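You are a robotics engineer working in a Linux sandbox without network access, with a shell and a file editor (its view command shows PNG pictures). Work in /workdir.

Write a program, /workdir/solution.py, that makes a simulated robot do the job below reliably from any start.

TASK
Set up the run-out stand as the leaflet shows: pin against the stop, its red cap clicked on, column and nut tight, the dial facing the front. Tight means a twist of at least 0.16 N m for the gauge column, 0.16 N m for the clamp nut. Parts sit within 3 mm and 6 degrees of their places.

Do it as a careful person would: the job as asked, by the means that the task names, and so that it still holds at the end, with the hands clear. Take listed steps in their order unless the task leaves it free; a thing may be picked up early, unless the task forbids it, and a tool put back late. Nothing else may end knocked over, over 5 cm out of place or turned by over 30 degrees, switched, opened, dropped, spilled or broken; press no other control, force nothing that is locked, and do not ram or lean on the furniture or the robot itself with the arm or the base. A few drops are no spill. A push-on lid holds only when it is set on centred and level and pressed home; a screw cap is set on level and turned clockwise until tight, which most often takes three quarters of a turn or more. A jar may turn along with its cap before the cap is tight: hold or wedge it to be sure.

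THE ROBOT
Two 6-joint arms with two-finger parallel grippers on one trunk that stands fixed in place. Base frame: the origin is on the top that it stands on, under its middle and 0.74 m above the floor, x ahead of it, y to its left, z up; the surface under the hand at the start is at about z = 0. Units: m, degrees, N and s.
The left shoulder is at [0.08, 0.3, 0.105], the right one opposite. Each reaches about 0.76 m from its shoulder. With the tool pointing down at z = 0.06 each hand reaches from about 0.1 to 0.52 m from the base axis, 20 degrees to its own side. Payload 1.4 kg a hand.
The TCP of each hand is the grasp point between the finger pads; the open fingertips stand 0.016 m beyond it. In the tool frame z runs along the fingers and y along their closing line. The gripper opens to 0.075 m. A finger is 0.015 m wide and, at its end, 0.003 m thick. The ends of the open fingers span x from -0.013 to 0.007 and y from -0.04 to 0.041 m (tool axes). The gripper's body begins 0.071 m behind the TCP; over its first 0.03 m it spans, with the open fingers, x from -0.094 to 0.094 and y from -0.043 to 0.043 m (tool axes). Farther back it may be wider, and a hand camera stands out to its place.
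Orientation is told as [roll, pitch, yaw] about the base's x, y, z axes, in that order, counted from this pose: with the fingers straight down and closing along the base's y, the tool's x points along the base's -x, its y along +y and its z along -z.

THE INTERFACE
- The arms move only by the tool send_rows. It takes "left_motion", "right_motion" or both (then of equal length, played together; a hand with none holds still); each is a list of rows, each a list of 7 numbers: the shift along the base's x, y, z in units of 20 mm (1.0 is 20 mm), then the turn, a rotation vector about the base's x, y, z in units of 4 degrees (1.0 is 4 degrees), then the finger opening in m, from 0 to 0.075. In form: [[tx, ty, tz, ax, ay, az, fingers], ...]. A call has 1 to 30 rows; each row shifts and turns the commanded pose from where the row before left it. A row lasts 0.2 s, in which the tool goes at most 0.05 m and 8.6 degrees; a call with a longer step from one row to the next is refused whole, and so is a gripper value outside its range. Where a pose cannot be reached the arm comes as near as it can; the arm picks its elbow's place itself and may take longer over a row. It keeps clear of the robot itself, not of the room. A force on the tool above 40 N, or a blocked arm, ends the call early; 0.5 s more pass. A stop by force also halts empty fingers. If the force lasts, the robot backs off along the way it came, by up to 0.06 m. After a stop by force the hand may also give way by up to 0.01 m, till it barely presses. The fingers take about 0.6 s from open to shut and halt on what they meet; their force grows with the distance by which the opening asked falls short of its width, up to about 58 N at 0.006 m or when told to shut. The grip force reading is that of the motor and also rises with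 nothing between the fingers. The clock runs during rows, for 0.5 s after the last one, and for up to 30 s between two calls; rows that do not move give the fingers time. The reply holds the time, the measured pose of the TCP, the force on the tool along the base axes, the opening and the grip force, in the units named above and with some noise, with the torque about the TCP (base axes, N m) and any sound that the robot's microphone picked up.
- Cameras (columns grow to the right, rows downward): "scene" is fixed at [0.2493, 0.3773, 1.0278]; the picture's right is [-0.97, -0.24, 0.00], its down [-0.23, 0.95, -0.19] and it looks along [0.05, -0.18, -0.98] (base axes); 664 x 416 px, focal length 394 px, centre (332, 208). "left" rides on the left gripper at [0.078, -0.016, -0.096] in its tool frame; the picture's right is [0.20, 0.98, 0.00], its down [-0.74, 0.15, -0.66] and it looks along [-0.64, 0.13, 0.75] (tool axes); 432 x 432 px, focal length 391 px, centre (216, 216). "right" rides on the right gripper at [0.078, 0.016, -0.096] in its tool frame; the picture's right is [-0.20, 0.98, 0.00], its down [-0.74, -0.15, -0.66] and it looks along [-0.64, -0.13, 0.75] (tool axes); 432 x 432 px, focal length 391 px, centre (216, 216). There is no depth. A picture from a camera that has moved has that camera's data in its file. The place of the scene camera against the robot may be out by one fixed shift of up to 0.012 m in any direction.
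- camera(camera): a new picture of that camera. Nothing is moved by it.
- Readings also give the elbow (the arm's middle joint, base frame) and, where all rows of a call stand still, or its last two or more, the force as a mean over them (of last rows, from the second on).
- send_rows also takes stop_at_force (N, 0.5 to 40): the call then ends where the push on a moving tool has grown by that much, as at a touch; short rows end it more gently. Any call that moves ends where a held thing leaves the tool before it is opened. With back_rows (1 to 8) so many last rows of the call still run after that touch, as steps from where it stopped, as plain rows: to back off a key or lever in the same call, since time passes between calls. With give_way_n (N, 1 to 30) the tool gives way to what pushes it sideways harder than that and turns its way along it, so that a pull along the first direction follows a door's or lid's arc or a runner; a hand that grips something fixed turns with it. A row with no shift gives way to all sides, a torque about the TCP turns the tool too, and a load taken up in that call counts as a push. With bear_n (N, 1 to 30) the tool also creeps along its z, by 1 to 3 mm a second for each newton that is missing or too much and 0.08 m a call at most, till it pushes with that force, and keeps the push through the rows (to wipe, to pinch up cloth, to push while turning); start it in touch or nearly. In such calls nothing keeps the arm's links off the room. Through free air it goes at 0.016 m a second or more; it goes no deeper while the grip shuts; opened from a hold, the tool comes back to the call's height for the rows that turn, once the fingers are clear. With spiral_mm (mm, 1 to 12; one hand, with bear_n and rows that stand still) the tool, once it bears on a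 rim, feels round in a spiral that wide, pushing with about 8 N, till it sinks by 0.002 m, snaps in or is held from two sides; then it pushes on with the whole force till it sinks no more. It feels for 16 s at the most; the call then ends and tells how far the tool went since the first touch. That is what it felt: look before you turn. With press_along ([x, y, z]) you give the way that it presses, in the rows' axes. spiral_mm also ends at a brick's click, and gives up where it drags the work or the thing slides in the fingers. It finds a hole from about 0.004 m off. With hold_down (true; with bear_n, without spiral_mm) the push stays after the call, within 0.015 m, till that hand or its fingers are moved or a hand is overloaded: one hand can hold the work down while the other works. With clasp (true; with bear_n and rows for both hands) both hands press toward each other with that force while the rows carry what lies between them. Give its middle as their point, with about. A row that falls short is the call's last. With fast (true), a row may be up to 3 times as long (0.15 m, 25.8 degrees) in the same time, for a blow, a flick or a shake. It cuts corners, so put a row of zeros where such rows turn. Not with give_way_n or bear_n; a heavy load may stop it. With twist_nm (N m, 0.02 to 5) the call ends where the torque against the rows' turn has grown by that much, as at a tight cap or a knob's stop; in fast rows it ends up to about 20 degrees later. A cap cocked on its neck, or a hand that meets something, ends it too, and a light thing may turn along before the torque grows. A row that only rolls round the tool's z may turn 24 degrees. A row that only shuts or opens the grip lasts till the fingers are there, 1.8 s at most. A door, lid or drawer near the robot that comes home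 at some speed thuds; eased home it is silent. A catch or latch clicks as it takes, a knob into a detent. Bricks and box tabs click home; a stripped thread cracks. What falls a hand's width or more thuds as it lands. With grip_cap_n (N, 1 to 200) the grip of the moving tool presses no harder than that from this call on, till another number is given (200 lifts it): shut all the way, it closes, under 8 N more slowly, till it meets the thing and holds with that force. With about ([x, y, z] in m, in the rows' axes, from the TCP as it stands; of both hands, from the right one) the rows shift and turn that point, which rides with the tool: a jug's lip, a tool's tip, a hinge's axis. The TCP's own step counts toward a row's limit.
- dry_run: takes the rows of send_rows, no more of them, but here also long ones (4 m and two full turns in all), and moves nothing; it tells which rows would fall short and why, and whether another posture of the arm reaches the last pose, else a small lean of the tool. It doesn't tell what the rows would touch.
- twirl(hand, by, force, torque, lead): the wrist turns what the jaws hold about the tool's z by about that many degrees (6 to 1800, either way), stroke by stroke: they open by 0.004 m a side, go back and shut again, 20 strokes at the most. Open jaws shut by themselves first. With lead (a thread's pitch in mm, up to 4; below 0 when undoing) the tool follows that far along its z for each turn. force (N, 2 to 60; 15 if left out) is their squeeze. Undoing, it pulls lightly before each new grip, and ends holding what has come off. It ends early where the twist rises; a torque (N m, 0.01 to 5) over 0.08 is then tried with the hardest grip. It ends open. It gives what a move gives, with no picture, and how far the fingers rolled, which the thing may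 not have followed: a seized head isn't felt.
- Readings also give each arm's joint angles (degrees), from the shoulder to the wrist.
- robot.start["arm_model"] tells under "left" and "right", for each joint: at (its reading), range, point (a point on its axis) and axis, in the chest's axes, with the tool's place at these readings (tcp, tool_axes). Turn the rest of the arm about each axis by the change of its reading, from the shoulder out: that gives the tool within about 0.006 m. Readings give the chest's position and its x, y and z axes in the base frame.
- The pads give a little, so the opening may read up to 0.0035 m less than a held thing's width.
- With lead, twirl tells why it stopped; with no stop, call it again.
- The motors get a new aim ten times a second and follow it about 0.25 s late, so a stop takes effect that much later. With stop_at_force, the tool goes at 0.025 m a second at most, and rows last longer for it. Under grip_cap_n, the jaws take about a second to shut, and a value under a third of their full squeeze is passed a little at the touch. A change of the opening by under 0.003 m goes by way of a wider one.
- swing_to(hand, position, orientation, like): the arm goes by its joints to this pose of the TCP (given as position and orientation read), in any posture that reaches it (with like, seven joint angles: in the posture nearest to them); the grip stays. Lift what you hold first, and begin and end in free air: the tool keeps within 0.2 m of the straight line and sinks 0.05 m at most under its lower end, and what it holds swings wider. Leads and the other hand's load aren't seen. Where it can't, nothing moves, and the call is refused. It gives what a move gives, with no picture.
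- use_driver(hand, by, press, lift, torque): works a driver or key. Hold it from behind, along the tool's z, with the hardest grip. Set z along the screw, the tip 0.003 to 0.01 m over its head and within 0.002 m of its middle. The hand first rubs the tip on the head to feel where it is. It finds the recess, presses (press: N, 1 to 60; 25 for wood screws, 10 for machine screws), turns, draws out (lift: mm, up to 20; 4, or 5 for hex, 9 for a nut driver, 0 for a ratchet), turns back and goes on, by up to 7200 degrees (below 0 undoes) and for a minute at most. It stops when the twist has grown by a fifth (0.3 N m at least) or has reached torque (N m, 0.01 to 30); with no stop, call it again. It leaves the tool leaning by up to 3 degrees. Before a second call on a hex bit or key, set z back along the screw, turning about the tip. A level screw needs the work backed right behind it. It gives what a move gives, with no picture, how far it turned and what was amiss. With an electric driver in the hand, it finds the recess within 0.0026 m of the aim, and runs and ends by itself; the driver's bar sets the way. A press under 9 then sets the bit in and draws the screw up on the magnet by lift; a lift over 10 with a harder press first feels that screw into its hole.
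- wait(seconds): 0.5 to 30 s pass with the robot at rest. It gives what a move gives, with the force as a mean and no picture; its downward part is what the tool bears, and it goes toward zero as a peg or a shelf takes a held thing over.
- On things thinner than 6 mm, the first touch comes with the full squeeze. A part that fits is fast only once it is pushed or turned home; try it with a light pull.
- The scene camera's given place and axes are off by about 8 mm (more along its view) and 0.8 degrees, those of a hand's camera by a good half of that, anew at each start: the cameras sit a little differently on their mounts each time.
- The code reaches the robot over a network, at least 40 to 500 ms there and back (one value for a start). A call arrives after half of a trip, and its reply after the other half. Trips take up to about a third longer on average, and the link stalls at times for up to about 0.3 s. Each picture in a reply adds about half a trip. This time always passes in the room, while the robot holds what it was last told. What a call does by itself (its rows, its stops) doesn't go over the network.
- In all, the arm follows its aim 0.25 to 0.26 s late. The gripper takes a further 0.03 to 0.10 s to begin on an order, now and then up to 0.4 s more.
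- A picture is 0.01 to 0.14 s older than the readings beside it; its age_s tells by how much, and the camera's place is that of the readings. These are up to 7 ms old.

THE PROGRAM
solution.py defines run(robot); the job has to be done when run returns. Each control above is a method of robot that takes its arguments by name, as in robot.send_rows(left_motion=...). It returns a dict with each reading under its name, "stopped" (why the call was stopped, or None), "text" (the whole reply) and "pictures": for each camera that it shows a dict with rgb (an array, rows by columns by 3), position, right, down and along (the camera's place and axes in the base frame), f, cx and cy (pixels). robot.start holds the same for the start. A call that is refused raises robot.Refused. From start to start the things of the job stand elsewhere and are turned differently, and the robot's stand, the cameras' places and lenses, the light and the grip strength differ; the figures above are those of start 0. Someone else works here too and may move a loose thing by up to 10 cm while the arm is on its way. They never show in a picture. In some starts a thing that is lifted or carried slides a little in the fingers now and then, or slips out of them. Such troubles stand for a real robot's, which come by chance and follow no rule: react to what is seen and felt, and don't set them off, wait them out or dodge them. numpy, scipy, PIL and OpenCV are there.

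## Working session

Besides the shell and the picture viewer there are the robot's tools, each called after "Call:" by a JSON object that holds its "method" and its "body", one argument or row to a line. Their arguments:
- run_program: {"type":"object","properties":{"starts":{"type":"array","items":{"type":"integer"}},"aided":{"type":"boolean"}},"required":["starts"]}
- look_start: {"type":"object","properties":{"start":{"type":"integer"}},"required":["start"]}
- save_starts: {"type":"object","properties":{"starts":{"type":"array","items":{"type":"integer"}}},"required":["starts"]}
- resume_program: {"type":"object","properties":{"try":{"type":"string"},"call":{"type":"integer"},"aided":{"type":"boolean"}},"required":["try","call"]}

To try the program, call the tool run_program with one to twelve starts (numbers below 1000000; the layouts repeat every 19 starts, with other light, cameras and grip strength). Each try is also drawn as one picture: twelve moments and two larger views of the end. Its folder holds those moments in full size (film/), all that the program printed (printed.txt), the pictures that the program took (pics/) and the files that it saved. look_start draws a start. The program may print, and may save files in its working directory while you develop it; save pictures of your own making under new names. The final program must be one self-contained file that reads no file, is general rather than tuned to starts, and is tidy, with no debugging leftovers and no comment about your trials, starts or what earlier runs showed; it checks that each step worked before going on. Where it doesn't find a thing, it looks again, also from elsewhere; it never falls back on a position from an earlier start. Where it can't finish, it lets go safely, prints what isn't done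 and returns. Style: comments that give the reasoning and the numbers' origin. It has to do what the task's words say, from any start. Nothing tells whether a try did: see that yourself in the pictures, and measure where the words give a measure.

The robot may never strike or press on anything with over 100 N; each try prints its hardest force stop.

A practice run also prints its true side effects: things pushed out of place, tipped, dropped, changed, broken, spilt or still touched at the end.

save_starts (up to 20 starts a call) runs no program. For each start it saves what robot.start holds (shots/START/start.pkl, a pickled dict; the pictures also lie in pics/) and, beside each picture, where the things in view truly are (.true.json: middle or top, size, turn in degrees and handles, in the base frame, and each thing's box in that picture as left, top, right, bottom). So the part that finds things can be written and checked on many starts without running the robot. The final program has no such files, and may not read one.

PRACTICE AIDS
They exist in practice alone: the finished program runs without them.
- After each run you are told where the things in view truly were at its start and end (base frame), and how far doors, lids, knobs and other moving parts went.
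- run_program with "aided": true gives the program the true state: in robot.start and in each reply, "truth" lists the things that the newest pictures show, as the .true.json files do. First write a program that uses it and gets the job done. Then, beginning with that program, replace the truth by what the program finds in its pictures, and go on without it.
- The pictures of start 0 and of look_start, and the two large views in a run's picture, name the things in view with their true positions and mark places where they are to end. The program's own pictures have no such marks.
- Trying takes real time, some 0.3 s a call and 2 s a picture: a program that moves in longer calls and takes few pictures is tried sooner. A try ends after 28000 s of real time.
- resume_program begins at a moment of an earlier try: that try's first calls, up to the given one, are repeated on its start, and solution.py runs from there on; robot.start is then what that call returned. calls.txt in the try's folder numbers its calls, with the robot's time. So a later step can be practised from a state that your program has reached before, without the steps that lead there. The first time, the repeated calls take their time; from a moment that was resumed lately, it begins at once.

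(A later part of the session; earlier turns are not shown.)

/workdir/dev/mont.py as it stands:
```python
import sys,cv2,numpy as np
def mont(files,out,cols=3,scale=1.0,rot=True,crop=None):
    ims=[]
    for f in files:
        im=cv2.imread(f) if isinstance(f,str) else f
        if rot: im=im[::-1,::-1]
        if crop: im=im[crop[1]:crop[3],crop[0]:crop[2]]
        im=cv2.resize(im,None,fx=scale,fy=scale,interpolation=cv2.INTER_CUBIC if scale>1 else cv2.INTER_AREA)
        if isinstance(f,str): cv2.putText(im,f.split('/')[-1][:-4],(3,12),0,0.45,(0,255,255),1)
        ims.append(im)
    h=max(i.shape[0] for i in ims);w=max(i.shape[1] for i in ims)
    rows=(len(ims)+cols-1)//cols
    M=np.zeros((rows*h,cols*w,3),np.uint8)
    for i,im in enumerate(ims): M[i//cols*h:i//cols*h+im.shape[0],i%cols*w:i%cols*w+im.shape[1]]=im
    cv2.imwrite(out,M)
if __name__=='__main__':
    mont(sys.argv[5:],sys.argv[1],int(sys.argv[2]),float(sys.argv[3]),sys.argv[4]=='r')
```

```bash
cd /workdir; cat src/a_geometry.py src/c_arm.py
```

```text
import itertools
from collections import namedtuple

import cv2
import numpy as np
from scipy.spatial import ConvexHull
from scipy.spatial.transform import Rotation

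MM = 0.001
DEG = np.pi / 180
X, Y, Z = np.eye(3)
DOWN = np.diag([-1.0, 1.0, -1.0])       # the tool's axes at orientation [0, 0, 0]


class Setback(Exception):
    """A step did not go as planned; the text says what was seen or felt."""


# ---------------------------------------------------------------- poses

def unit(v):
    v = np.asarray(v, float)
    return v / np.linalg.norm(v, axis=-1, keepdims=True)


def turn(vector):
    return cv2.Rodrigues(np.array(vector, float))[0]


def rotvec(R):
    return Rotation.from_matrix(R).as_rotvec()


def about(axis, degrees):
    return turn(degrees * DEG * np.asarray(axis))


def frame(R=None, p=(0, 0, 0)):
    T = np.eye(4)
    T[:3, 3] = p
    if R is not None:
        T[:3, :3] = R
    return T


def at(x=0, y=0, z=0, R=None):
    """A pose given in millimetres."""
    return frame(R, np.array([x, y, z]) * MM)


def inv(T):
    return frame(T[:3, :3].T, -T[:3, :3].T @ T[:3, 3])


def apply(T, points):
    return np.asarray(points, float) @ T[:3, :3].T + T[:3, 3]


def shifted(T, shift):
    """One pose or a stack of them, moved along the outer axes."""
    T = T.copy()
    T[..., :3, 3] += shift
    return T


def nudge(T, step):
    """T after a shift and a turn (six numbers) in its own axes."""
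    return T @ frame(turn(step[3:]), step[:3])


def offset(A, B):
    """The six numbers that nudge A into B."""
    D = inv(A) @ B
    return np.r_[D[:3, 3], rotvec(D[:3, :3])]


def between(A, B, share):
    return nudge(A, share * offset(A, B))


def angle(a, b):
    """Between two unit vectors, in degrees."""
    return np.arccos(np.clip(a @ b, -1, 1)) / DEG


def bearing(v):
    return np.arctan2(v[1], v[0]) / DEG


def doubt(mm, degrees):
    """The covariance of a nudge, from standard deviations."""
    return np.diag(np.r_[np.broadcast_to(mm, 3) * MM, np.broadcast_to(degrees, 3) * DEG] ** 2)


def in_axes(covariance, R):
    """The same covariance for a body whose axes are the columns of R."""
    both = np.kron(np.eye(2), R)
    return both.T @ covariance @ both


def carried(T):
    """What a nudge of a frame does to a body that lies at T in it, in the body's axes."""
    R = T[:3, :3]
    return np.block([[R.T, (np.cross(np.eye(3), T[:3, 3]) @ R).T], [np.zeros((3, 3)), R.T]])


# ---------------------------------------------------------------- shapes

class Shape:
    """The edges that a camera can see of a body, and the convex solids that it fills.

    It is built in millimetres and kept in metres.
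    """
    PLANES = 14         # enough for a twelve-sided stand-in for a cylinder

    def __init__(self, spacing=1.5):
        self.spacing = spacing
        self.edges = np.zeros((0, 10))      # point, tangent, the point that must be in view, weight
        self.sides = np.zeros((0, 9))       # of round bodies: axis point, axis, radius, slope, weight
        self.solids = np.zeros((0, self.PLANES, 4))
        self.corners = []

    def _add_edge(self, points, tangents, lift, weight):
        rows = np.c_[points * MM, tangents, (points + lift) * MM, np.full(len(points), weight)]
        self.edges = np.r_[self.edges, rows]
        return self

    def line(self, a, b, lift=(0, 0, 0), weight=1.0):
        a, b = np.array(a, float), np.array(b, float)
        n = max(1, round(np.linalg.norm(b - a) / self.spacing))
        points = a + np.outer((np.arange(n) + 0.5) / n, b - a)
        return self._add_edge(points, np.tile(unit(b - a), (n, 1)), lift, weight)

    def loop(self, points, lift=(0, 0, 0), weight=1.0):
        for a, b in zip(points, np.roll(points, -1, 0)):
            self.line(a, b, lift, weight)
        return self

    @staticmethod
    def _spokes(axis, n):
        u = unit(np.cross(axis, [0.6, 0.48, 0.64]))
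        a = np.arange(n)[:, None] * 2 * np.pi / n
        return np.cos(a) * u + np.sin(a) * np.cross(axis, u)

    def ring(self, centre, radius, axis=Z, sunk=0.0, weight=1.0):
        """A circle; sunk is its depth below the face, as at the foot of a hole's chamfer."""
        spokes = self._spokes(axis, max(16, round(2 * np.pi * radius / self.spacing)))
        return self._add_edge(centre + radius * spokes, np.cross(axis, spokes), sunk * axis, weight)

    def solid(self, points):
        points = np.asarray(points, float) * MM
        planes = np.unique(ConvexHull(points).equations.round(6), axis=0)
        self.solids = np.r_[self.solids, planes[None, np.arange(self.PLANES) % len(planes)]]
        self.corners.append(points)
        return self

    def block(self, low, high):
        return self.solid(list(itertools.product(*zip(low, high))))

    def prism(self, outline, along):
        """The edges of an outline drawn out along a vector."""
        near = np.asarray(outline, float)
        for point in near:
            self.line(point, point + along)
        return self.loop(near).loop(near + along)

    def box(self, low, high):
        (x0, y0, z0), (x1, y1, z1) = low, high
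        self.prism([(x0, y0, z0), (x1, y0, z0), (x1, y1, z0), (x0, y1, z0)], (0, 0, z1 - z0))
        return self.block(low, high)

    def lathe(self, profile, origin=(0, 0, 0), axis=Z, weight=1.0):
        """A round body from (radius, height, weight of the rim there) along its side."""
        origin = np.asarray(origin, float)
        for radius, height, rim in profile:
            if rim:
                self.ring(origin + height * axis, radius, axis, weight=rim * weight)
        for (r0, h0, _), (r1, h1, _) in zip(profile, profile[1:]):
            if h1 - h0 < 0.5:
                continue
            n = max(1, round((h1 - h0) / self.spacing))
            s = (np.arange(n) + 0.5) / n
            centres = origin + np.outer(h0 + s * (h1 - h0), axis)
            self.sides = np.r_[self.sides, np.c_[centres * MM, np.tile(axis, (n, 1)), (r0 + s * (r1 - r0)) * MM,
                                                 np.tile([(r1 - r0) / (h1 - h0), weight], (n, 1))]]
            spokes = self._spokes(axis, 12)
            self.solid(np.r_[origin + h0 * axis + r0 * spokes, origin + h1 * axis + r1 * spokes])
        return self

    def join(self, other, T):
        """Take in another shape that lies at T."""
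        R, e, s = T[:3, :3].T, other.edges, other.sides
        self.edges = np.r_[self.edges, np.c_[apply(T, e[:, :3]), e[:, 3:6] @ R, apply(T, e[:, 6:9]), e[:, 9]]]
        self.sides = np.r_[self.sides, np.c_[apply(T, s[:, :3]), s[:, 3:6] @ R, s[:, 6:]]]
        self.solids = np.r_[self.solids, other.solids @ inv(T)]
        self.corners = self.corners + [apply(T, c) for c in other.corners]
        return self

    def distance(self, points):
        """From each point to the nearest solid; a little too small off the corners."""
        return (np.tensordot(points, self.solids[..., :3], (-1, -1)) + self.solids[..., 3]).max(-1).min(-1)

    def hides(self, points, eye, grow=-0.2 * MM):
        """Which of the points lie behind a solid, seen from the eye."""
        normals, offsets = self.solids[..., :3], self.solids[..., 3] - grow
        start, end = np.tensordot(points, normals, (-1, -1)) + offsets, normals @ eye + offsets
        with np.errstate(divide='ignore', invalid='ignore'):
            t = start / (start - end)
        enter = np.where(start > 0, np.where(end < 0, t, 2.0), 0.0).max(2)
        leave = np.where((end > 0) & (start <= 0), t, 1.0).min(2)
        return (enter < leave).any(1)

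    def outline(self, eye):
        """Points, tangents and weights of the edges that are seen from the eye."""
        centre, axis = self.sides[:, :3], self.sides[:, 3:6]
        radius, slope, weight = self.sides[:, 6:].T[:, :, None]
        up = ((eye - centre) * axis).sum(1, keepdims=True)
        out = eye - centre - up * axis
        cos = (radius + slope * up) / np.linalg.norm(out, axis=1, keepdims=True)
        rows = [self.edges]
        for sin in np.sqrt(np.maximum(0, 1 - cos ** 2)) * [[[-1]], [[1]]]:
            spoke = cos * unit(out) + sin * np.cross(axis, unit(out))
            points = centre + radius * spoke
            rows.append(np.c_[points, unit(axis + slope * spoke), points, weight][abs(cos[:, 0]) < 1])
        rows = np.concatenate(rows)
        rows = rows[~self.hides(rows[:, 6:9], eye)]
        return rows[:, :3], rows[:, 3:6], rows[:, 9]


# ---------------------------------------------------------------- the arm and its errors

def read_pose(reply, side):
    R = Rotation.from_euler('xyz', reply[side + '_orientation'], degrees=True).as_matrix()
    return frame(R @ DOWN, reply[side + '_position'])


class Arm:
    """A turn about z, three hinges about y, then x and z through the wrist point.

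    Lengths and limits come from arm_model. Angles count from the arm standing straight up.
    """

    def __init__(self, start, side):
        model, real = start['arm_model'][side], [0, 1, 3, 4, 5, 6]     # the third joint is a blank
        chest = np.array(start['chest position'])
        point, axis = np.array(model['point'])[real] + chest, unit(np.array(model['axis'])[real])
        tool = frame(Rotation.from_matrix(np.array(model['tool_axes']).T).as_matrix(), model['tcp'] + chest)
        wrist = point[5] + axis[5] * (axis[5] @ (point[4] - point[5]))
        self.foot = np.r_[point[0, :2], 0.0]
        self.shoulder = np.array([np.linalg.norm((point[1] - self.foot)[:2]), point[1, 2]])
        self.links = np.linalg.norm(np.diff(np.r_[point[1:4], [wrist]], axis=0), axis=1)
        self.wrist = apply(inv(tool), wrist)
        q = self.solve(tool)
        sign = np.sign((self.chain(q)[1] * axis).sum(1))
        travel = DEG * (np.array(model['range'])[real] - np.array(model['at'])[real, None])
        self.limits = np.sort(q[:, None] + sign[:, None] * travel, axis=1)

    def chain(self, q):
        """The tool's pose, the joints' axes and a point on each, for one posture or a stack."""
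        c, s = np.cos(q)[..., None], np.sin(q)[..., None]
        ahead = c[..., 0, :] * X + s[..., 0, :] * Y
        left = np.cross(Z, ahead)
        points = [self.foot + 0 * ahead, self.foot + self.shoulder[0] * ahead + self.shoulder[1] * Z]
        for i, length in enumerate(self.links):
            pitch = q[..., 1:i + 2].sum(-1)[..., None]
            along = np.sin(pitch) * ahead + np.cos(pitch) * Z
            points.append(points[-1] + length * along)
        x = np.cross(left, along)
        y, z = c[..., 4, :] * left + s[..., 4, :] * along, c[..., 4, :] * along - s[..., 4, :] * left
        T = np.zeros(q.shape[:-1] + (4, 4)) + np.eye(4)
        T[..., :3, :3] = np.stack([c[..., 5, :] * x + s[..., 5, :] * y, c[..., 5, :] * y - s[..., 5, :] * x, z], -1)
        T[..., :3, 3] = points[-1] - T[..., :3, :3] @ self.wrist
        return T, np.stack([Z + 0 * z, left, left, left, x, z], -2), np.stack(points + points[-1:], -2)

    def solve(self, T):
        """The joint angles for one pose or a stack; NaN beyond the arm's length."""
        R = T[..., :3, :3]
        w = T[..., :3, 3] + R @ self.wrist - self.foot
        heading = np.arctan2(w[..., 1], w[..., 0])
        c, s = np.cos(heading)[..., None], np.sin(heading)[..., None]
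        ahead, left = c * R[..., 0, :] + s * R[..., 1, :], c * R[..., 1, :] - s * R[..., 0, :]
        pitch = np.arctan2(ahead[..., 2], R[..., 2, 2]) % (2 * np.pi)
        a, b, drop = self.links
        r = np.hypot(w[..., 0], w[..., 1]) - self.shoulder[0] - drop * np.sin(pitch)
        z = w[..., 2] - self.shoulder[1] - drop * np.cos(pitch)
        with np.errstate(invalid='ignore'):
            elbow = np.arccos((r * r + z * z - a * a - b * b) / (2 * a * b))
        lift = np.arctan2(r, z) - np.arctan2(b * np.sin(elbow), a + b * np.cos(elbow))
        side, roll = -np.arcsin(np.clip(left[..., 2], -1, 1)), np.arctan2(left[..., 0], left[..., 1])
        return np.stack([heading, lift, elbow, pitch - lift - elbow, side, roll], -1)

    def margin(self, q):
        """Degrees to the nearest joint limit; an elbow within 10 degrees of straight counts as one."""
        room = np.minimum(q - self.limits[:, 0], self.limits[:, 1] - q).min(-1)
        return np.nan_to_num(np.minimum(room, q[..., 2] - 10 * DEG) / DEG, nan=-99)


class Survey:
    """Least squares over all sightings, for the arm's errors and the things' places together.

    The errors are an offset of each joint, a sag of the three hinges that grows with the
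    lever of what hangs on them, and the camera's seat on the hand.
    """
    PLAY = 0.12 * DEG       # what stays unexplained in each joint from one posture to the next
    USUAL = DEG * np.array([0, 0, 0, 0, 0, 0, 0.45, 1.5, 1.5])
    # An offset of the first joint would only turn the whole map, so it is held at zero.
    SPREAD = DEG * np.array([0.01, 0.7, 0.7, 3, 3, 3, 0.5, 0.7, 0.7])

    def __init__(self, arm, mount):
        self.arm, self.mount = arm, mount
        self.errors = self.USUAL.copy()
        self.mount_prior = (mount, doubt(4, 0.4))
        self.poses, self.priors, self.sightings = {}, {}, []
        self.adjust(1)

    @staticmethod
    def effect(q):
        """How the nine error terms enter the six joints."""
        reach = np.sin(np.cumsum(q[..., 1:4], -1)) * [1.0, 0.63, 0.3]      # each link's share of the load
        lever = np.cumsum(reach[..., ::-1], -1)[..., ::-1] - [1.0, 0.6, 0]   # counted from mid-table
        E = np.zeros(q.shape + (9,))
        E[..., range(6), range(6)] = 1
        E[..., [1, 2, 3], [6, 7, 8]] = lever
        return E

    def true_joints(self, q):
        return q + self.effect(q) @ self.errors

    def motor_joints(self, T):
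        """The readings at which the tool truly is at T."""
        true = q = self.arm.solve(T)
        for _ in range(2):
            q = true - self.effect(q) @ self.errors
        return q

    def tool(self, q):
        return self.arm.chain(self.true_joints(q))[0]

    def camera(self, q):
        return self.tool(q) @ self.mount

    def _linearise(self, q, pose):
        """The pose in the camera's frame, and how it changes with the errors and with play."""
        tool, axes, points = self.arm.chain(self.true_joints(q))
        R, seen = pose[:3, :3], inv(tool @ self.mount) @ pose
        joints = -np.c_[np.cross(axes, pose[:3, 3] - points) @ R, axes @ R].T
        play = joints @ joints.T * self.PLAY ** 2 + doubt(0.2, 0.15)
        return seen, np.c_[joints @ self.effect(q), -carried(seen)], play

    def _columns(self, key):
        return np.r_[:15, 15 + 6 * list(self.poses).index(key) + np.arange(6)]

    def expect(self, q, key):
        """Where the camera should see a thing, with the covariance of that."""
        seen, J, play = self._linearise(q, self.poses[key])
        J, columns = np.c_[J, np.eye(6)], self._columns(key)
        return seen, J @ self.covariance[np.ix_(columns, columns)] @ J.T + play

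    def view_doubt(self, q, pose):
        """The covariance that the arm's errors alone give to the sight of a pose."""
        _, J, play = self._linearise(q, pose)
        return J @ self.covariance[:15, :15] @ J.T + play

    def place(self, key, pose, covariance):
        self.poses[key], self.priors[key] = pose, (pose, covariance)
        self.adjust(1)

    def add(self, key, q, match):
        soften = np.linalg.inv(np.eye(6) + match.H @ self._linearise(q, self.poses[key])[2])
        self.sightings.append((key, q, match.pose, soften @ match.H, soften @ match.b))
        self.adjust(2)

    def adjust(self, rounds):
        size = 15 + 6 * len(self.poses)
        for _ in range(rounds):
            A, g = np.zeros((size, size)), np.zeros(size)
            A[:9, :9], g[:9] = np.diag(self.SPREAD ** -2), (self.USUAL - self.errors) / self.SPREAD ** 2
            bodies = [(self.mount, self.mount_prior)] + [(self.poses[k], self.priors[k]) for k in self.poses]
            for i, (now, (mean, covariance)) in enumerate(bodies):
                block = slice(9 + 6 * i, 15 + 6 * i)
                A[block, block] = np.linalg.inv(covariance)
                g[block] = A[block, block] @ offset(now, mean)
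            for key, q, seen, H, b in self.sightings:
                expected, J, _ = self._linearise(q, self.poses[key])
                J, columns, miss = np.c_[J, np.eye(6)], self._columns(key), offset(expected, seen)
                trust = 1 / np.sqrt(1 + miss @ H @ miss / 12)       # a wrong match must not drag the rest along
                A[np.ix_(columns, columns)] += trust * J.T @ H @ J
                g[columns] += trust * J.T @ (b + H @ miss)
            self.covariance = np.linalg.inv(A)
            step = self.covariance @ g
            self.errors = self.errors + step[:9]
            self.mount = nudge(self.mount, step[9:15])
            for key in self.poses:
                self.poses[key] = nudge(self.poses[key], step[self._columns(key)[15:]])
```

```bash
cd /workdir; cat src/d_view.py; cat dev/basefit.py; cat dev/t6.py
```

```text
# ---------------------------------------------------------------- pictures

# pose: in the camera's frame; score: the share of the visible edge that was found;
# length: the weight of that visible edge; H, b: the normal equations of a further nudge.
Match = namedtuple('Match', 'pose score length H b')


class View:
    """One picture of a hand camera, with the joint readings and the opening that go with it."""
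    RAIL_ROW = 380      # below this row the gripper's own rail fills the picture
    FAINT = 0.04        # an edge of this contrast per pixel counts half

    def __init__(self, picture, q, gap):
        self.q, self.gap, self.rgb = q, gap, picture['rgb']
        self.f, self.centre = picture['f'], np.array([picture['cx'], picture['cy']]) - 0.5
        self.size = np.array([self.rgb.shape[1], self.RAIL_ROW])
        self.tone = cv2.GaussianBlur(self.rgb.astype(np.float32), (0, 0), 0.7)
        self.hand = Shape()
        # Edge directions as doubled angles, so that light-to-dark and dark-to-light agree.
        gx, gy = (self._contrast(cv2.Sobel(self.tone, -1, *d) / 8) for d in ((1, 0), (0, 1)))
        xx, yy, xy = (gx * gx).sum(2), (gy * gy).sum(2), (gx * gy).sum(2)
        faint = (self.FAINT * (self.tone.mean(2) + 25)) ** 2
        self.field = (np.dstack([xx - yy, 2 * xy]) / (xx + yy + faint)[..., None]).astype(np.float32)
        self.field[self.RAIL_ROW:] = 0

    @staticmethod
    def _contrast(change):
        """Brightness and colour changes side by side; colour counts double, as shadows have none."""
        grey = change.mean(-1, keepdims=True)
        return np.concatenate([grey, (change - grey) * (2 / 3 ** 0.5)], -1)

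    def pixels(self, points):
        return self.f * points[..., :2] / points[..., 2:] + self.centre

    def rays(self, pixels):
        return np.concatenate([(pixels - self.centre) / self.f, np.ones(pixels.shape[:-1] + (1,))], -1)

    def cover(self, shape, pose):
        """A mask of the pixels that a shape's solids fill."""
        mask = np.zeros(self.rgb.shape[:2], np.uint8)
        for corners in shape.corners:
            points = apply(pose, corners)
            if points[:, 2].min() > 0.005:
                cv2.fillConvexPoly(mask, cv2.convexHull(self.pixels(points).round().astype(np.int32)), 1)
        return mask

    def set_hand(self, mount):
        """From now on the fingers hide things, and their own outline is no evidence."""
        self.hand = Shape().join(fingers(self.gap), inv(mount))
        self.on_hand = self.cover(self.hand, np.eye(4))
        self.field[cv2.morphologyEx(self.on_hand, cv2.MORPH_GRADIENT, np.ones((7, 7))) > 0] = 0

    def trace(self, shape, pose, others=None):
        """The visible edge of a shape: points on it, their normals in the picture, their weights."""
        points, tangents, weights = shape.outline(inv(pose)[:3, 3])
        seen, along = apply(pose, points), tangents @ pose[:3, :3].T
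        along = along[:, :2] - seen[:, :2] / seen[:, 2:] * along[:, 2:]
        length, uv = np.linalg.norm(along, axis=1), self.pixels(seen)
        ok = (seen[:, 2] > 0.02) & (uv > 3).all(1) & (uv < self.size - 4).all(1) & (length > 0.2)
        if len(self.hand.solids):
            ok[ok] = ~self.hand.hides(seen[ok], np.zeros(3), 1.2 * MM)
        if others is not None and len(others.solids):
            ok[ok] = ~others.hides(seen[ok], np.zeros(3), 0.3 * MM)
        normals = along[ok, ::-1] * [1, -1] / length[ok, None]
        return points[ok], normals, weights[ok] * np.minimum(1, length[ok])

    def _motion(self, pose, points):
        """The pixels of a shape's points, and how they move with a nudge (n x 2 x 6)."""
        seen = apply(pose, points)
        g = np.concatenate([np.tile(np.eye(2), (len(seen), 1, 1)), -seen[:, :2, None] / seen[:, 2:, None]], 2)
        g = g * (self.f / seen[:, 2:, None]) @ pose[:3, :3]
        return self.pixels(seen), np.concatenate([g, np.cross(points[:, None], g)], 2)

    def _edges_near(self, uv, normals, reach):
        """The three strongest edges across each point: their offsets in pixels and their strength."""
        steps = np.arange(-reach - 1, reach + 1.1, 0.5)
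        tone = 0
        for aside in (-1.5, 0, 1.5):
            where = (uv + aside * normals[:, ::-1] * [1, -1])[:, None] + steps[:, None] * normals[:, None]
            tone = tone + cv2.remap(self.tone, where.astype(np.float32), None, cv2.INTER_LINEAR,
                                    borderMode=cv2.BORDER_REPLICATE) / 3
        slope = np.linalg.norm(self._contrast(tone[:, 2:] - tone[:, :-2]), axis=2)
        a, b, c = slope[:, :-2], slope[:, 1:-1], slope[:, 2:]
        peak = np.where((b >= a) & (b > c), b / (tone[:, 2:-2].mean(2) + 25), 0)
        where = steps[2:-2] + 0.25 * (a - c) / np.minimum(a - 2 * b + c, -1e-6)
        best = np.argsort(-peak, 1)[:, :3]
        peak, where = np.take_along_axis(peak, best, 1), np.take_along_axis(where, best, 1)
        return np.where(peak > 0, where, 99.0), peak ** 2 / (peak ** 2 + self.FAINT ** 2)

    def pull(self, pose, trace, reach):
        """How the edges within reach (pixels) pull on a traced shape."""
        points, normals, weights = trace
        uv, motion = self._motion(pose, points)
        where, strength = self._edges_near(uv, normals, np.ceil(reach))
        like = strength * np.exp(-0.5 * (where / (0.45 * reach)) ** 2)
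        share = like / (like.sum(1, keepdims=True) + 0.1)       # the 0.1 stands for "none of these"
        J = np.einsum('ni,nij->nj', normals, motion)
        found = (strength * np.exp(-0.5 * (where / 1.2) ** 2)).max(1)
        return Match(pose, found @ weights / weights.sum(), weights.sum(),
                     (J.T * (share.sum(1) * weights)) @ J, J.T @ ((share * where).sum(1) * weights))

    def _starts(self, pose, trace, covariance, count):
        """The best places for a trace on a grid over the three widest directions of doubt."""
        points, normals, weights = (a[::1 + len(a) // 200] for a in trace)
        uv, motion = self._motion(pose, points)
        root = np.linalg.cholesky(covariance)
        across = np.einsum('ni,nij->nj', normals, motion) @ root
        power, directions = np.linalg.eigh(across.T @ across / len(uv))
        sigmas = np.sqrt(np.maximum(power[-3:], 1e-9))      # pixels that one standard deviation moves the edge
        halves = np.minimum((2.7 * sigmas / 1.2).round(), [6, 15, 22]).astype(int)
        grid = np.stack(np.meshgrid(*(np.arange(-n, n + 1) * 2.7 / max(n, 1) for n in halves)), -1).reshape(-1, 3)
        grid = grid[(grid ** 2).sum(1) < 3 ** 2]
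        steps = grid @ (root @ directions[:, -3:]).T
        field = cv2.GaussianBlur(self.field, (0, 0), max(1.0, 1.5 * sigmas[2] / 22))
        where = (uv + np.tensordot(steps, motion, (1, 2))).astype(np.float32)
        doubled = np.c_[normals[:, 0] ** 2 - normals[:, 1] ** 2, 2 * normals[:, 0] * normals[:, 1]]
        scores = (cv2.remap(field, where, None, cv2.INTER_LINEAR) * doubled).sum(2) @ weights / weights.sum()
        scores -= 0.004 * (grid ** 2).sum(1)
        starts = []
        while len(starts) < count and scores.max() > -1:
            best = scores.argmax()
            starts.append(nudge(pose, steps[best]))
            scores[np.linalg.norm((grid - grid[best]) * sigmas, axis=1) < 3] = -2
        return starts

    def match(self, shape, expected, covariance, others=None, tries=3):
        """Fit a shape that is expected at a pose; None if too little of it is in view."""
        trace = self.trace(shape, expected, others)
        if len(trace[0]) < 12:
            return None
        weight, best, best_value = np.linalg.inv(covariance), None, -np.inf
        for pose in self._starts(expected, trace, covariance, tries):
            for reaches in ((5, 4, 3), (3, 2, 2, 2)):
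                trace = self.trace(shape, pose, others)
                if len(trace[0]) < 12:
                    break
                for reach in reaches:
                    fit = self.pull(pose, trace, reach)
                    pose = nudge(pose, np.linalg.solve(fit.H + weight, fit.b + weight @ offset(pose, expected)))
            else:
                fit, away = self.pull(pose, trace, 2), offset(expected, pose)
                value = fit.score - 0.003 * away @ weight @ away
                if value > best_value:
                    best, best_value = fit, value
        return best

import pickle,sys,cv2,numpy as np,time
sys.path.insert(0,'/workdir/dev')
from mont import mont
from vis import *
G0=dict(H=22,W=104,D=66,sx=-83,sy=-34,sw=8.5,sc=1.5,vx=45,vy=-34,vd=12,dr=3,dh=8,ry=6,rr=5.5,cy=42,cr=4,ch=9,vc=0)
G0.update({'H': 19.02, 'sx': -85, 'sy': -33.55, 'sw': 8.28, 'vx': 45, 'vy': -33.6, 'vd': 13.0, 'dr': 3.05, 'dh': 8.31, 'ry': 8.6, 'rr': 5.01, 'cy': 44.4, 'cr': 4.1, 'ch': 7.08, 'vc': 0})
def base(g):
    s=Shape(4);H=g['H']
    s.box((-g['W'],-g['D'],0),(g['W'],g['D'],H));s.spacing=1.5
    w=g['sw'];s.loop(np.array([(g['sx']+a*w,g['sy']+b*w,H-g['sc']) for a,b in((-1,-1),(1,-1),(1,1),(-1,1))]),(0,0,g['sc']))
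    s.ring((0,g['ry'],H-g['sc']),g['rr'],lift=g['sc'])
    for a in(-1,1):
        for b in(-1,1): s.ring((g['vc']+a*g['vx'],g['vy']+b*g['vd'],H+g['dh']-1.5),g['dr'])
    s.ring((0,g['cy'],H+g['ch']-1.5),g['cr'])
    return s
def mask(im,side):
    m=np.ones((432,432),np.uint8)
    for poly in ([(0,185),(35,160),(85,115),(104,125),(100,175),(45,432),(0,432)],[(200,432),(208,385),(282,385),(296,190),(320,160),(432,280),(432,432)]):
        p=np.array(poly)
        if side=='right': p[:,0]=431-p[:,0]
        cv2.fillPoly(m,[p],0)
    m[385:]=0
    im.free=cv2.erode(m,np.ones((15,15)))
def fit(im,s,pose,reaches=(8,6,4,3,2,2,2)):
    for r in reaches:
        H,b,sc,n=pull(im,s,pose,r)
        step=np.linalg.solve(H+np.diag([1/0.01**2]*3+[1/0.05**2]*3),b)
        pose=nudge(pose,step)
    return pose,sc,n,H
def coarse(im,s,pose,R=45):
    P,uv,n,w=im.trace(s,pose)
    t=cv2.GaussianBlur(np.log(im.tone+25),(0,0),2).mean(2);gx=cv2.Sobel(t,-1,1,0)/8*im.free;gy=cv2.Sobel(t,-1,0,1)/8*im.free
    out=[]
    for rot in (-4,-2,0,2,4):
      A=about(Z,rot)[:2,:2];u0=(uv-im.centre)@A.T+im.centre;n0=n@A.T
      sh=np.stack(np.meshgrid(np.arange(-R,R+1,3),np.arange(-R,R+1,3)),-1).reshape(-1,2)
      at=(u0[None]+sh[:,None]).astype(np.float32)
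      v=abs(cv2.remap(gx,at,None,cv2.INTER_LINEAR)*n0[:,0]+cv2.remap(gy,at,None,cv2.INTER_LINEAR)*n0[:,1])
      sc=np.minimum(v,0.05).mean(1);i=sc.argmax()
      out.append((sc[i],frame(turn([-sh[i,1]/im.f,sh[i,0]/im.f,0])@about(Z,rot))@pose))
    return [o[1] for o in sorted(out,key=lambda o:-o[0])]
if __name__=='__main__':
  s=base(G0)
  for st in sys.argv[1:]:
    D=pickle.load(open(f'/workdir/runs/{st}/log.pkl','rb'));B=D['B']
    TB=frame(about(Z,B['yaw']),[*B['centre'][:2],0]);res=[];ims=[]
    for l in D['log']:
        if l['name']!='base': continue
        im=Img(l['pic']);mask(im,D['side'])
        p0=inv(im.T)@TB
        pose,sc,n,H=max((fit(im,s,p) for p in coarse(im,s,p0)[:3]),key=lambda r:r[1])
        res.append((pose,sc,n,H));ims.append(draw(im,s,pose))
    print(st,[round(r[1],2) for r in res])
    pickle.dump(res,open(f'/workdir/tmp/{st}_fit.pkl','wb'))
    mont(ims[:4],'/workdir/tmp/a.png',2,0.85,True)
from arm import *
from ba import geo_ba
from mont import mont
import pickle,ba
np.set_printoptions(precision=2,suppress=True)
MS=pickle.load(open('/workdir/tmp/mounts.pkl','rb'))
G=dict(z0=15.5,b0=-5,f0=6.5,i0=0.3,o0=2.5,z1=-15,b1=-25,f1=8,i1=1.5,o1=6.5,z2=-52,b2=-50,f2=8,i2=3.5,o2=24)
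def fingers(g,gap):
    s=Shape(2.5)
    for sg in(-1,1):
        sec=[np.array([(g[a+k],sg*(gap*500+g[b+k]),g['z'+k]) for a,b in('bi','fi','fo','bo')]) for k in'012']
        s.line(sec[0][0],sec[0][1]).line(sec[0][1],sec[0][2])
        for a,b in zip(sec,sec[1:]):
            s.solid(np.r_[a,b])
            s.line(a[0],b[0]).line(a[2],b[2]).line(a[1],b[1],weight=0.3)
    return s
class GapImg(Img):
    def trace(self,shapes,pose): return Img.trace(self,shapes[self.gap],pose)
items=[];gaps=set()
for st in MS:
    D=pickle.load(open(f'/workdir/runs/{st}/log.pkl','rb'))
    for l in D['log'][:4]+D['log'][8:14:5]:
        im=GapImg(l['pic']);im.gap=round(l['gap'],4);gaps.add(im.gap);im.free[380:]=0
        pose=inv(MS[st][1]);items.append(dict(im=im,pose=pose,pose0=pose,st=st,prior=np.diag(np.r_[[0.0004]*3,[0.002]*3]**-2.0)))
build=lambda g:{x:fingers(g,x) for x in gaps}
g=geo_ba(build,G,[k for k in G if k not in('z2',)],items,(8,8,6,6,5,4,3,3,2,2,2,2))
for it in items: print(it['st'],it['im'].gap,round(it['score'],2),offset(it['pose0'],it['pose'])*([1000]*3+[57.3]*3))
mont([draw(it['im'],build(g),it['pose']) for it in (items[1],items[12])],'/workdir/tmp/a.png',2,0.9,False)
```

```bash
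cd /workdir; cat dev/mont.py dev/ba.py dev/explore_head.py; ls runs/005_start11/pics runs/007_start4 shots/0 shots/0/pics; python3 -c "
import json,glob
f=sorted(glob.glob('shots/0/pics/*scene*true.json'))[0]
for t in json.load(open(f)): print(t)
" ; cat solution.py
```

```text
import sys,cv2,numpy as np
def mont(files,out,cols=3,scale=1.0,rot=True,crop=None):
    ims=[]
    for f in files:
        im=cv2.imread(f) if isinstance(f,str) else f
        if rot: im=im[::-1,::-1]
        if crop: im=im[crop[1]:crop[3],crop[0]:crop[2]]
        im=cv2.resize(im,None,fx=scale,fy=scale,interpolation=cv2.INTER_CUBIC if scale>1 else cv2.INTER_AREA)
        if isinstance(f,str): cv2.putText(im,f.split('/')[-1][:-4],(3,12),0,0.45,(0,255,255),1)
        ims.append(im)
    h=max(i.shape[0] for i in ims);w=max(i.shape[1] for i in ims)
    rows=(len(ims)+cols-1)//cols
    M=np.zeros((rows*h,cols*w,3),np.uint8)
    for i,im in enumerate(ims): M[i//cols*h:i//cols*h+im.shape[0],i%cols*w:i%cols*w+im.shape[1]]=im
    cv2.imwrite(out,M)
if __name__=='__main__':
    mont(sys.argv[5:],sys.argv[1],int(sys.argv[2]),float(sys.argv[3]),sys.argv[4]=='r')
from vis import *
def geo_ba(build,g,keys,items,reaches=(5,4,3,3,2,2,2,1.5,1.5),gsig=2.0,verbose=True):
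    """items: list of dict(im,pose,prior(6x6 info),pose0)"""
    g=dict(g);g0=dict(g);eps=1e-5;K=len(keys)
    for reach in reaches:
        s=build(g);sp=[build({**g,k:g[k]+eps}) for k in keys]
        A=np.eye(K)/gsig**2;bb=np.array([g0[k]-g[k] for k in keys])/gsig**2;back=[];tot=[]
        for it in items:
            im,pose=it['im'],it['pose']
            P,uv,n,w=im.trace(s,pose)
            if len(P)<10: continue
            cols=[]
            for s2 in sp:
                u2=im.trace(s2,pose)[1]
                if len(u2)!=len(uv): break
                cols.append(((u2-uv)*n).sum(1)/eps)
            if len(cols)<K: continue
            Jg=np.array(cols).T
            where,strength=im.edges(uv,n,np.ceil(reach))
            like=strength*np.exp(-0.5*(where/(0.45*reach))**2);share=like/(like.sum(1,keepdims=True)+0.1)
            wt=share.sum(1)*w;miss=(share*where).sum(1)/(share.sum(1)+1e-9)
            C=apply(pose,P);gg=im.f/C[:,2:]*np.c_[n,-(n*C[:,:2]).sum(1)/C[:,2]]@pose[:3,:3];J=np.c_[gg,np.cross(P,gg)]
            pr=it.get('prior',np.diag([1/0.01**2]*3+[1/0.05**2]*3))
            H=(J.T*wt)@J+pr;b=J.T@(wt*miss)
            if 'pose0' in it: b=b+pr@offset(pose,it['pose0'])
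            Bm=(J.T*wt)@Jg;Hi=np.linalg.inv(H)
            A+=(Jg.T*wt)@Jg-Bm.T@Hi@Bm;bb+=Jg.T@(wt*miss)-Bm.T@Hi@b;back.append((it,Hi,b,Bm))
            it['score']=((strength*np.exp(-0.5*(where/1.2)**2)).max(1)*w).sum()/w.sum();tot.append(it['score'])
        d=np.linalg.solve(A,bb)
        for k,x in zip(keys,d): g[k]+=x
        for it,Hi,b,Bm in back: it['pose']=nudge(it['pose'],Hi@(b-Bm@d))
    if verbose: print(len(tot),round(float(np.mean(tot)),3),{k:round(float(g[k]),2) for k in keys})
    return g
import time,json,pickle
class H:
    def __init__(s,robot,side):
        s.r=robot;s.side=side;s.k=Kin(robot.start,side);s.last=robot.start
        s.p,s.R=s.pose();s.g=0.075
    def pose(s):
        return np.array(s.last[s.side+'_position']),rpy2R(s.last[s.side+'_orientation'])
    def q(s): return np.radians(np.array(s.last[s.side+'_joint angles'])[[0,1,3,4,5,6]])
    def rows(s,p,R,step=0.03,ang=7,g=None):
        d=p-s.p;w=np.degrees(logR(R@s.R.T))
        n=int(max(1,np.ceil(np.linalg.norm(d)/step),np.ceil(np.linalg.norm(w)/ang)))
        s.p,s.R=np.array(p),R
        if g is not None: s.g=g
        return [[*map(float,d/n/0.02),*map(float,w/n/4),s.g] for _ in range(n)]
    def send(s,rows,**kw):
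        for i in range(0,len(rows),30):
            s.last=s.r.send_rows(**{s.side+'_motion':rows[i:i+30]},**kw)
        p,R=s.pose()
        print('t',s.last['time'],'cmd',s.p.round(4),R2rpy(s.R).round(1),'err',((p-s.p)*1000).round(1),np.degrees(logR(R@s.R.T)).round(1),'F',s.last[s.side+'_contact_force'],s.last[s.side+'_moment'],'gap',s.last[s.side+'_finger_gap'],s.last['stopped'],list(s.last['pictures']))
        return s.last
    def go(s,p,R,step=0.03,ang=7,g=None,**kw): return s.send(s.rows(np.array(p,float),R,step,ang,g),**kw)
def Rz(a): return rotv([0,0,np.radians(a)])
def Ry(a): return rotv([0,np.radians(a),0])
def Rx(a): return rotv([np.radians(a),0,0])
CAMP=np.array([0.078,-0.016,-0.096]);CAL=unit([-0.64,0.13,0.75]);CDN=unit([-0.74,0.15,-0.66])
def lookpose(h,tgt,dist,want,zmin=0.12,up=0.15):
    best=None
    az=np.degrees(np.arctan2(tgt[1]-0.3,tgt[0]-0.06))
    for yaw in np.arange(az-60,az+61,10):
        for pitch in range(-45,21,5):
          for roll in (-20,0,20):
            R=Rz(az)@Rx(roll)@Ry(pitch)@Rz(yaw-az)@R_DOWN
            d=unit(R@(CAL-up*CDN));p=tgt-dist*d-R@CAMP
            c=-d@want+0.0005*abs(yaw-az)
            if p[2]<zmin or (best and c>best[0]): continue
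            q,e=h.k.ik(p,R,h.q(),it=15)
            if e<1e-4 and h.k.margin(q).min()>4: best=(c,p,R)
    return best
runs/005_start11/pics:
000_left.json
000_left.png
000_right.json
000_right.png
000_scene.json
000_scene.png
004_left.json
004_left.png
006_left.json
006_left.png
008_left.json
008_left.png
011_left.json
011_left.png
013_left.json
013_left.png
015_left.json
015_left.png
017_left.json
017_left.png
020_left.json
020_left.png
022_left.json
022_left.png
024_left.json
024_left.png
027_left.json
027_left.png
029_left.json
029_left.png

runs/007_start4:
calls.txt
film
film.png
log.pkl
pics
printed.txt
solution.py

shots/0:
pics
start.pkl

shots/0/pics:
000_left.json
000_left.png
000_left.true.json
000_right.json
000_right.png
000_right.true.json
000_scene.json
000_scene.png
000_scene.true.json
time_s
things
import numpy as np
from scipy.spatial.transform import Rotation as Rot
R_DOWN=np.diag([-1.,1.,-1.])
def rotv(v): return Rot.from_rotvec(v).as_matrix()
def logR(R): return Rot.from_matrix(R).as_rotvec()
def rpy2R(o): return Rot.from_euler('xyz',o,degrees=True).as_matrix()@R_DOWN
def R2rpy(R): return Rot.from_matrix(R@R_DOWN.T).as_euler('xyz',degrees=True)
def unit(v):
    v=np.asarray(v,float); return v/np.linalg.norm(v)
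class Kin:
    def __init__(s,start,side):
        m=start['arm_model'][side]; idx=[0,1,3,4,5,6]
        s.q0=np.radians(np.array(m['at'])[idx]); s.lim=np.radians(np.array(m['range'])[idx])
        ch=np.array(start['chest position'])
        s.pt=np.array(m['point'])[idx]+ch; s.ax=np.array([unit(a) for a in np.array(m['axis'])[idx]])
        s.p0=np.array(m['tcp'])+ch
        U,_,Vt=np.linalg.svd(np.array(m['tool_axes']).T); s.R0=U@Vt
    def fk(s,q,full=False):
        R=np.eye(3);t=np.zeros(3);P=[];A=[]
        for i in range(6):
            P.append(R@s.pt[i]+t);A.append(R@s.ax[i])
            Ri=rotv(s.ax[i]*(q[i]-s.q0[i])); ti=s.pt[i]-Ri@s.pt[i]
            t=R@ti+t;R=R@Ri
        if full: return R@s.p0+t,R@s.R0,np.array(P),np.array(A)
        return R@s.p0+t,R@s.R0
    def ik(s,p,R,q=None,it=60):
        q=(s.q0 if q is None else q).copy()
        for _ in range(it):
            pp,RR,P,A=s.fk(q,True)
            e=np.r_[p-pp,0.2*logR(R@RR.T)]
            if np.linalg.norm(e)<1e-6:break
            J=np.vstack([np.cross(A,pp-P).T,0.2*A.T])
            d=np.linalg.solve(J.T@J+1e-5*np.eye(6),J.T@e)
            q=q+d*min(1,0.4/np.abs(d).max())
        return q,np.linalg.norm(e)
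    def margin(s,q): return np.degrees(np.minimum(q-s.lim[:,0],s.lim[:,1]-q))
import time,json,pickle
class H:
    def __init__(s,robot,side):
        s.r=robot;s.side=side;s.k=Kin(robot.start,side);s.last=robot.start
        s.p,s.R=s.pose();s.g=0.075
    def pose(s):
        return np.array(s.last[s.side+'_position']),rpy2R(s.last[s.side+'_orientation'])
    def q(s): return np.radians(np.array(s.last[s.side+'_joint angles'])[[0,1,3,4,5,6]])
    def rows(s,p,R,step=0.03,ang=7,g=None):
        d=p-s.p;w=np.degrees(logR(R@s.R.T))
        n=int(max(1,np.ceil(np.linalg.norm(d)/step),np.ceil(np.linalg.norm(w)/ang)))
        s.p,s.R=np.array(p),R
        if g is not None: s.g=g
        return [[*map(float,d/n/0.02),*map(float,w/n/4),s.g] for _ in range(n)]
    def send(s,rows,**kw):
        for i in range(0,len(rows),30):
            s.last=s.r.send_rows(**{s.side+'_motion':rows[i:i+30]},**kw)
        p,R=s.pose()
        print('t',s.last['time'],'cmd',s.p.round(4),R2rpy(s.R).round(1),'err',((p-s.p)*1000).round(1),np.degrees(logR(R@s.R.T)).round(1),'F',s.last[s.side+'_contact_force'],s.last[s.side+'_moment'],'gap',s.last[s.side+'_finger_gap'],s.last['stopped'],list(s.last['pictures']))
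        return s.last
    def go(s,p,R,step=0.03,ang=7,g=None,**kw): return s.send(s.rows(np.array(p,float),R,step,ang,g),**kw)
def Rz(a): return rotv([0,0,np.radians(a)])
def Ry(a): return rotv([0,np.radians(a),0])
def Rx(a): return rotv([np.radians(a),0,0])
CAMP=np.array([0.078,-0.016,-0.096]);CAL=unit([-0.64,0.13,0.75]);CDN=unit([-0.74,0.15,-0.66])
def lookpose(h,tgt,dist,want,zmin=0.12,up=0.15):
    best=None
    az=np.degrees(np.arctan2(tgt[1]-0.3,tgt[0]-0.06))
    for yaw in np.arange(az-60,az+61,10):
        for pitch in range(-45,21,5):
          for roll in (-20,0,20):
            R=Rz(az)@Rx(roll)@Ry(pitch)@Rz(yaw-az)@R_DOWN
            d=unit(R@(CAL-up*CDN));p=tgt-dist*d-R@CAMP
            c=-d@want+0.0005*abs(yaw-az)
            if p[2]<zmin or (best and c>best[0]): continue
            q,e=h.k.ik(p,R,h.q(),it=15)
            if e<1e-4 and h.k.margin(q).min()>4: best=(c,p,R)
    return best
def run(robot):
    import sys,io
    out=open('log.txt','w');old=sys.stdout;sys.stdout=io.StringIO()
    h=H(robot,'left');np.set_printoptions(precision=2,suppress=True,linewidth=170)
    def rep(tag):
        p,R=h.pose();qc,_=h.k.ik(h.p,h.R,h.q());qm,_=h.k.ik(p,R,h.q())
        print(tag,h.last['time'],(p-h.p)*1000,np.degrees(qm-qc),h.last['left_contact_force'],file=out)
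    R=Rz(-20)@R_DOWN
    h.go([0.25,0.35,0.13],R);rep('go')
    p=np.array([0.3,0.2,0.1])
    h.go(p,R);rep('go')
    for s in (0.5,0.5,1,2,4):
        h.last=robot.wait(seconds=s);rep('wait')
    for d in ([1,0,0],[0,1,0],[0,0,1],[-3,-3,-3]):
        p=p+np.array(d)*0.001;h.go(p,R);rep('step%s'%d)
        for s in (1,3): h.last=robot.wait(seconds=s);rep('wait')
    for k in range(3):
        h.go(p+[0.03*(-1)**k,0.03,0.03],Rz(10*(-1)**k)@R)
        rows=h.rows(p,R)
        for a in (5,-4,3,-2.2,1.5,-1,0.5,0):
            qc,_=h.k.ik(p,R,h.q());pp,RR=h.k.fk(qc+np.radians(a*0.25)*np.array([1,1,-1,1,1,1]))
            rows+=h.rows(pp,RR)
        h.send(rows);rep('dither');h.last=robot.wait(seconds=1);rep('wait')
    h.go(p+[0,0,0.03],R);h.last=robot.wait(seconds=3);rep('up')
    h.go(p,R,step=0.002);rep('slowdown')
    h.last=robot.wait(seconds=1);rep('wait')
    p=np.array([0.3,0.2,0.055]);h.go(p,R);h.last=robot.wait(seconds=3);rep('hover')
    h.go(p-[0,0,0.03],R,step=0.002,g=0.0,stop_at_force=4);rep('touch');print(h.last['stopped'],h.pose()[0],file=out)
    h.p,h.R=h.pose()
    h.last=robot.wait(seconds=2);rep('wait')
    for i in range(5):
        h.go(h.p-[0,0,0.003],h.R);rep('push');
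    h.last=robot.wait(seconds=3);rep('wait');print(h.last['text'],file=out)
    h.go(h.p+[0,0,0.05],h.R);rep('up')
    out.close();sys.stdout=old
```

View /workdir/start0/pics/000_scene.png

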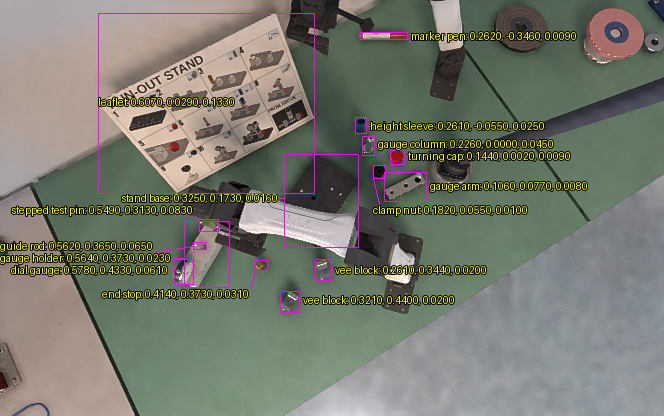

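```bash
cd /workdir; python3 dev/mont.py tmp/a.png 4 0.6 r runs/005_start11/pics/0[0-2][1-9]_left.png runs/005_start11/pics/020_left.png; python3 - <<'E'
import pickle,sys
sys.path.insert(0,'dev')
from mont import mont
L=pickle.load(open('runs/007_start4/log.pkl','rb'))
print(len(L),L[0].keys(),[l['name'] for l in L])
import json
for t in json.load(open('shots/0/pics/000_scene.true.json'))['things']: print(t)
E
```

```text
30 dict_keys(['name', 'pic', 'q', 'pose', 'truth']) ['stand base', 'stand base', 'stand base', 'stand base', 'stand base', 'stand base', 'vee block', 'vee block', 'vee block', 'end stop', 'end stop', 'end stop', 'guide rod', 'guide rod', 'guide rod', 'guide rod', 'dial gauge', 'dial gauge', 'gauge column', 'gauge column', 'height sleeve', 'height sleeve', 'height sleeve', 'height sleeve', 'clamp nut', 'clamp nut', 'turning cap', 'turning cap', 'gauge arm', 'gauge arm']
{'name': 'stand base', 'centre': [0.325, 0.173, 0.016], 'size': [0.208, 0.132, 0.031], 'yaw': -108.0, 'tilt': 0, 'foot_top_z': [0.0, 0.031], 'box': [284, 154, 358, 247]}
{'name': 'vee block', 'centre': [0.261, 0.344, 0.02], 'size': [0.026, 0.044, 0.04], 'yaw': -147.0, 'tilt': 0, 'foot_top_z': [0.0, 0.04], 'box': [315, 259, 331, 280]}
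{'name': 'vee block', 'centre': [0.321, 0.44, 0.02], 'size': [0.026, 0.044, 0.04], 'yaw': -16.0, 'tilt': 0, 'foot_top_z': [0.0, 0.04], 'box': [280, 291, 299, 312]}
{'name': 'end stop', 'centre': [0.414, 0.373, 0.031], 'size': [0.016, 0.016, 0.062], 'yaw': -122.0, 'tilt': 0, 'foot_top_z': [0.0, 0.062], 'box': [255, 260, 267, 271]}
{'name': 'stepped test pin', 'centre': [0.549, 0.313, 0.083], 'size': [0.012, 0.012, 0.15], 'yaw': -104.0, 'tilt': 0, 'foot_top_z': [0.008, 0.158], 'box': [199, 219, 218, 231]}
{'name': 'guide rod', 'centre': [0.562, 0.365, 0.065], 'size': [0.01, 0.01, 0.094], 'yaw': -104.0, 'tilt': 0, 'foot_top_z': [0.018, 0.112], 'box': [193, 242, 206, 249]}
{'name': 'height sleeve', 'centre': [0.261, -0.055, 0.025], 'size': [0.024, 0.024, 0.051], 'yaw': -171.0, 'tilt': 0, 'foot_top_z': [0.0, 0.051], 'box': [355, 117, 366, 133]}
{'name': 'gauge arm', 'centre': [0.106, 0.077, 0.008], 'size': [0.03, 0.108, 0.016], 'yaw': 132.0, 'tilt': 0, 'foot_top_z': [0.0, 0.016], 'box': [384, 172, 426, 201]}
{'name': 'dial gauge', 'centre': [0.578, 0.433, 0.061], 'size': [0.056, 0.02, 0.109], 'yaw': -92.0, 'tilt': 0, 'foot_top_z': [0.006, 0.115], 'box': [174, 259, 193, 284]}
{'name': 'turning cap', 'centre': [0.144, 0.002, 0.009], 'size': [0.036, 0.036, 0.017], 'yaw': -136.0, 'tilt': 0, 'foot_top_z': [0.0, 0.017], 'box': [390, 150, 404, 164]}
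{'name': 'gauge column', 'centre': [0.226, 0.0, 0.045], 'size': [0.028, 0.028, 0.09], 'yaw': -128.0, 'tilt': 0, 'foot_top_z': [0.0, 0.09], 'box': [362, 136, 374, 155]}
{'name': 'clamp nut', 'centre': [0.182, 0.055, 0.01], 'size': [0.032, 0.032, 0.02], 'yaw': -149.0, 'tilt': 0, 'foot_top_z': [0.0, 0.02], 'box': [373, 165, 385, 178]}
{'name': 'gauge holder', 'centre': [0.564, 0.373, 0.023], 'size': [0.176, 0.054, 0.046], 'yaw': -104.0, 'tilt': 0, 'foot_top_z': [0.0, 0.046], 'box': [184, 221, 229, 287]}
{'name': 'marker pen', 'centre': [0.262, -0.346, 0.009], 'size': [0.135, 0.02, 0.018], 'yaw': -165.0, 'tilt': 0, 'foot_top_z': [0.0, 0.018], 'box': [360, 32, 407, 39]}
{'name': 'leaflet', 'centre': [0.607, 0.029, 0.133], 'size': [0.42, 0.193, 0.265], 'yaw': -135.0, 'tilt': 0, 'foot_top_z': [0.0, 0.265], 'box': [98, 13, 314, 193]}
```

View /workdir/tmp/a.png

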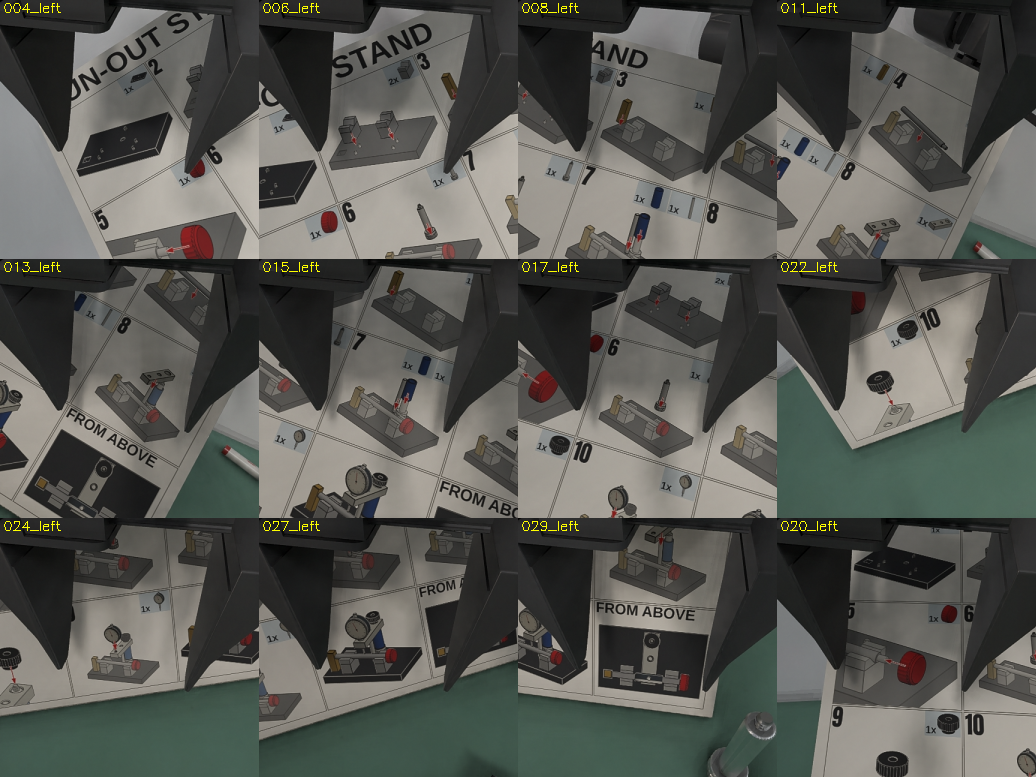

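```bash
cd /workdir; python3 - <<'E'
import pickle,sys,cv2
sys.path.insert(0,'dev')
from mont import mont
P='runs/005_start11/pics/'
def c(f,x,y,w=200): 
    im=cv2.imread(P+f)[::-1,::-1]; return cv2.convertScaleAbs(im[y:y+w,x:x+w],alpha=1.5)
mont([c('027_left.png',100,110),c('029_left.png',125,130),c('024_left.png',100,110),c('013_left.png',120,90),c('015_left.png',120,140),c('022_left.png',80,120)],'tmp/a.png',3,2.2,False)
L=pickle.load(open('runs/007_start4/log.pkl','rb'))
mont([L[i]['pic']['rgb'][:,:,::-1].copy() for i in (0,7,9,12,16,17,18,20,24,25,26,28)],'tmp/b.png',4,0.8,True)
E
```

```text
(no output)
```

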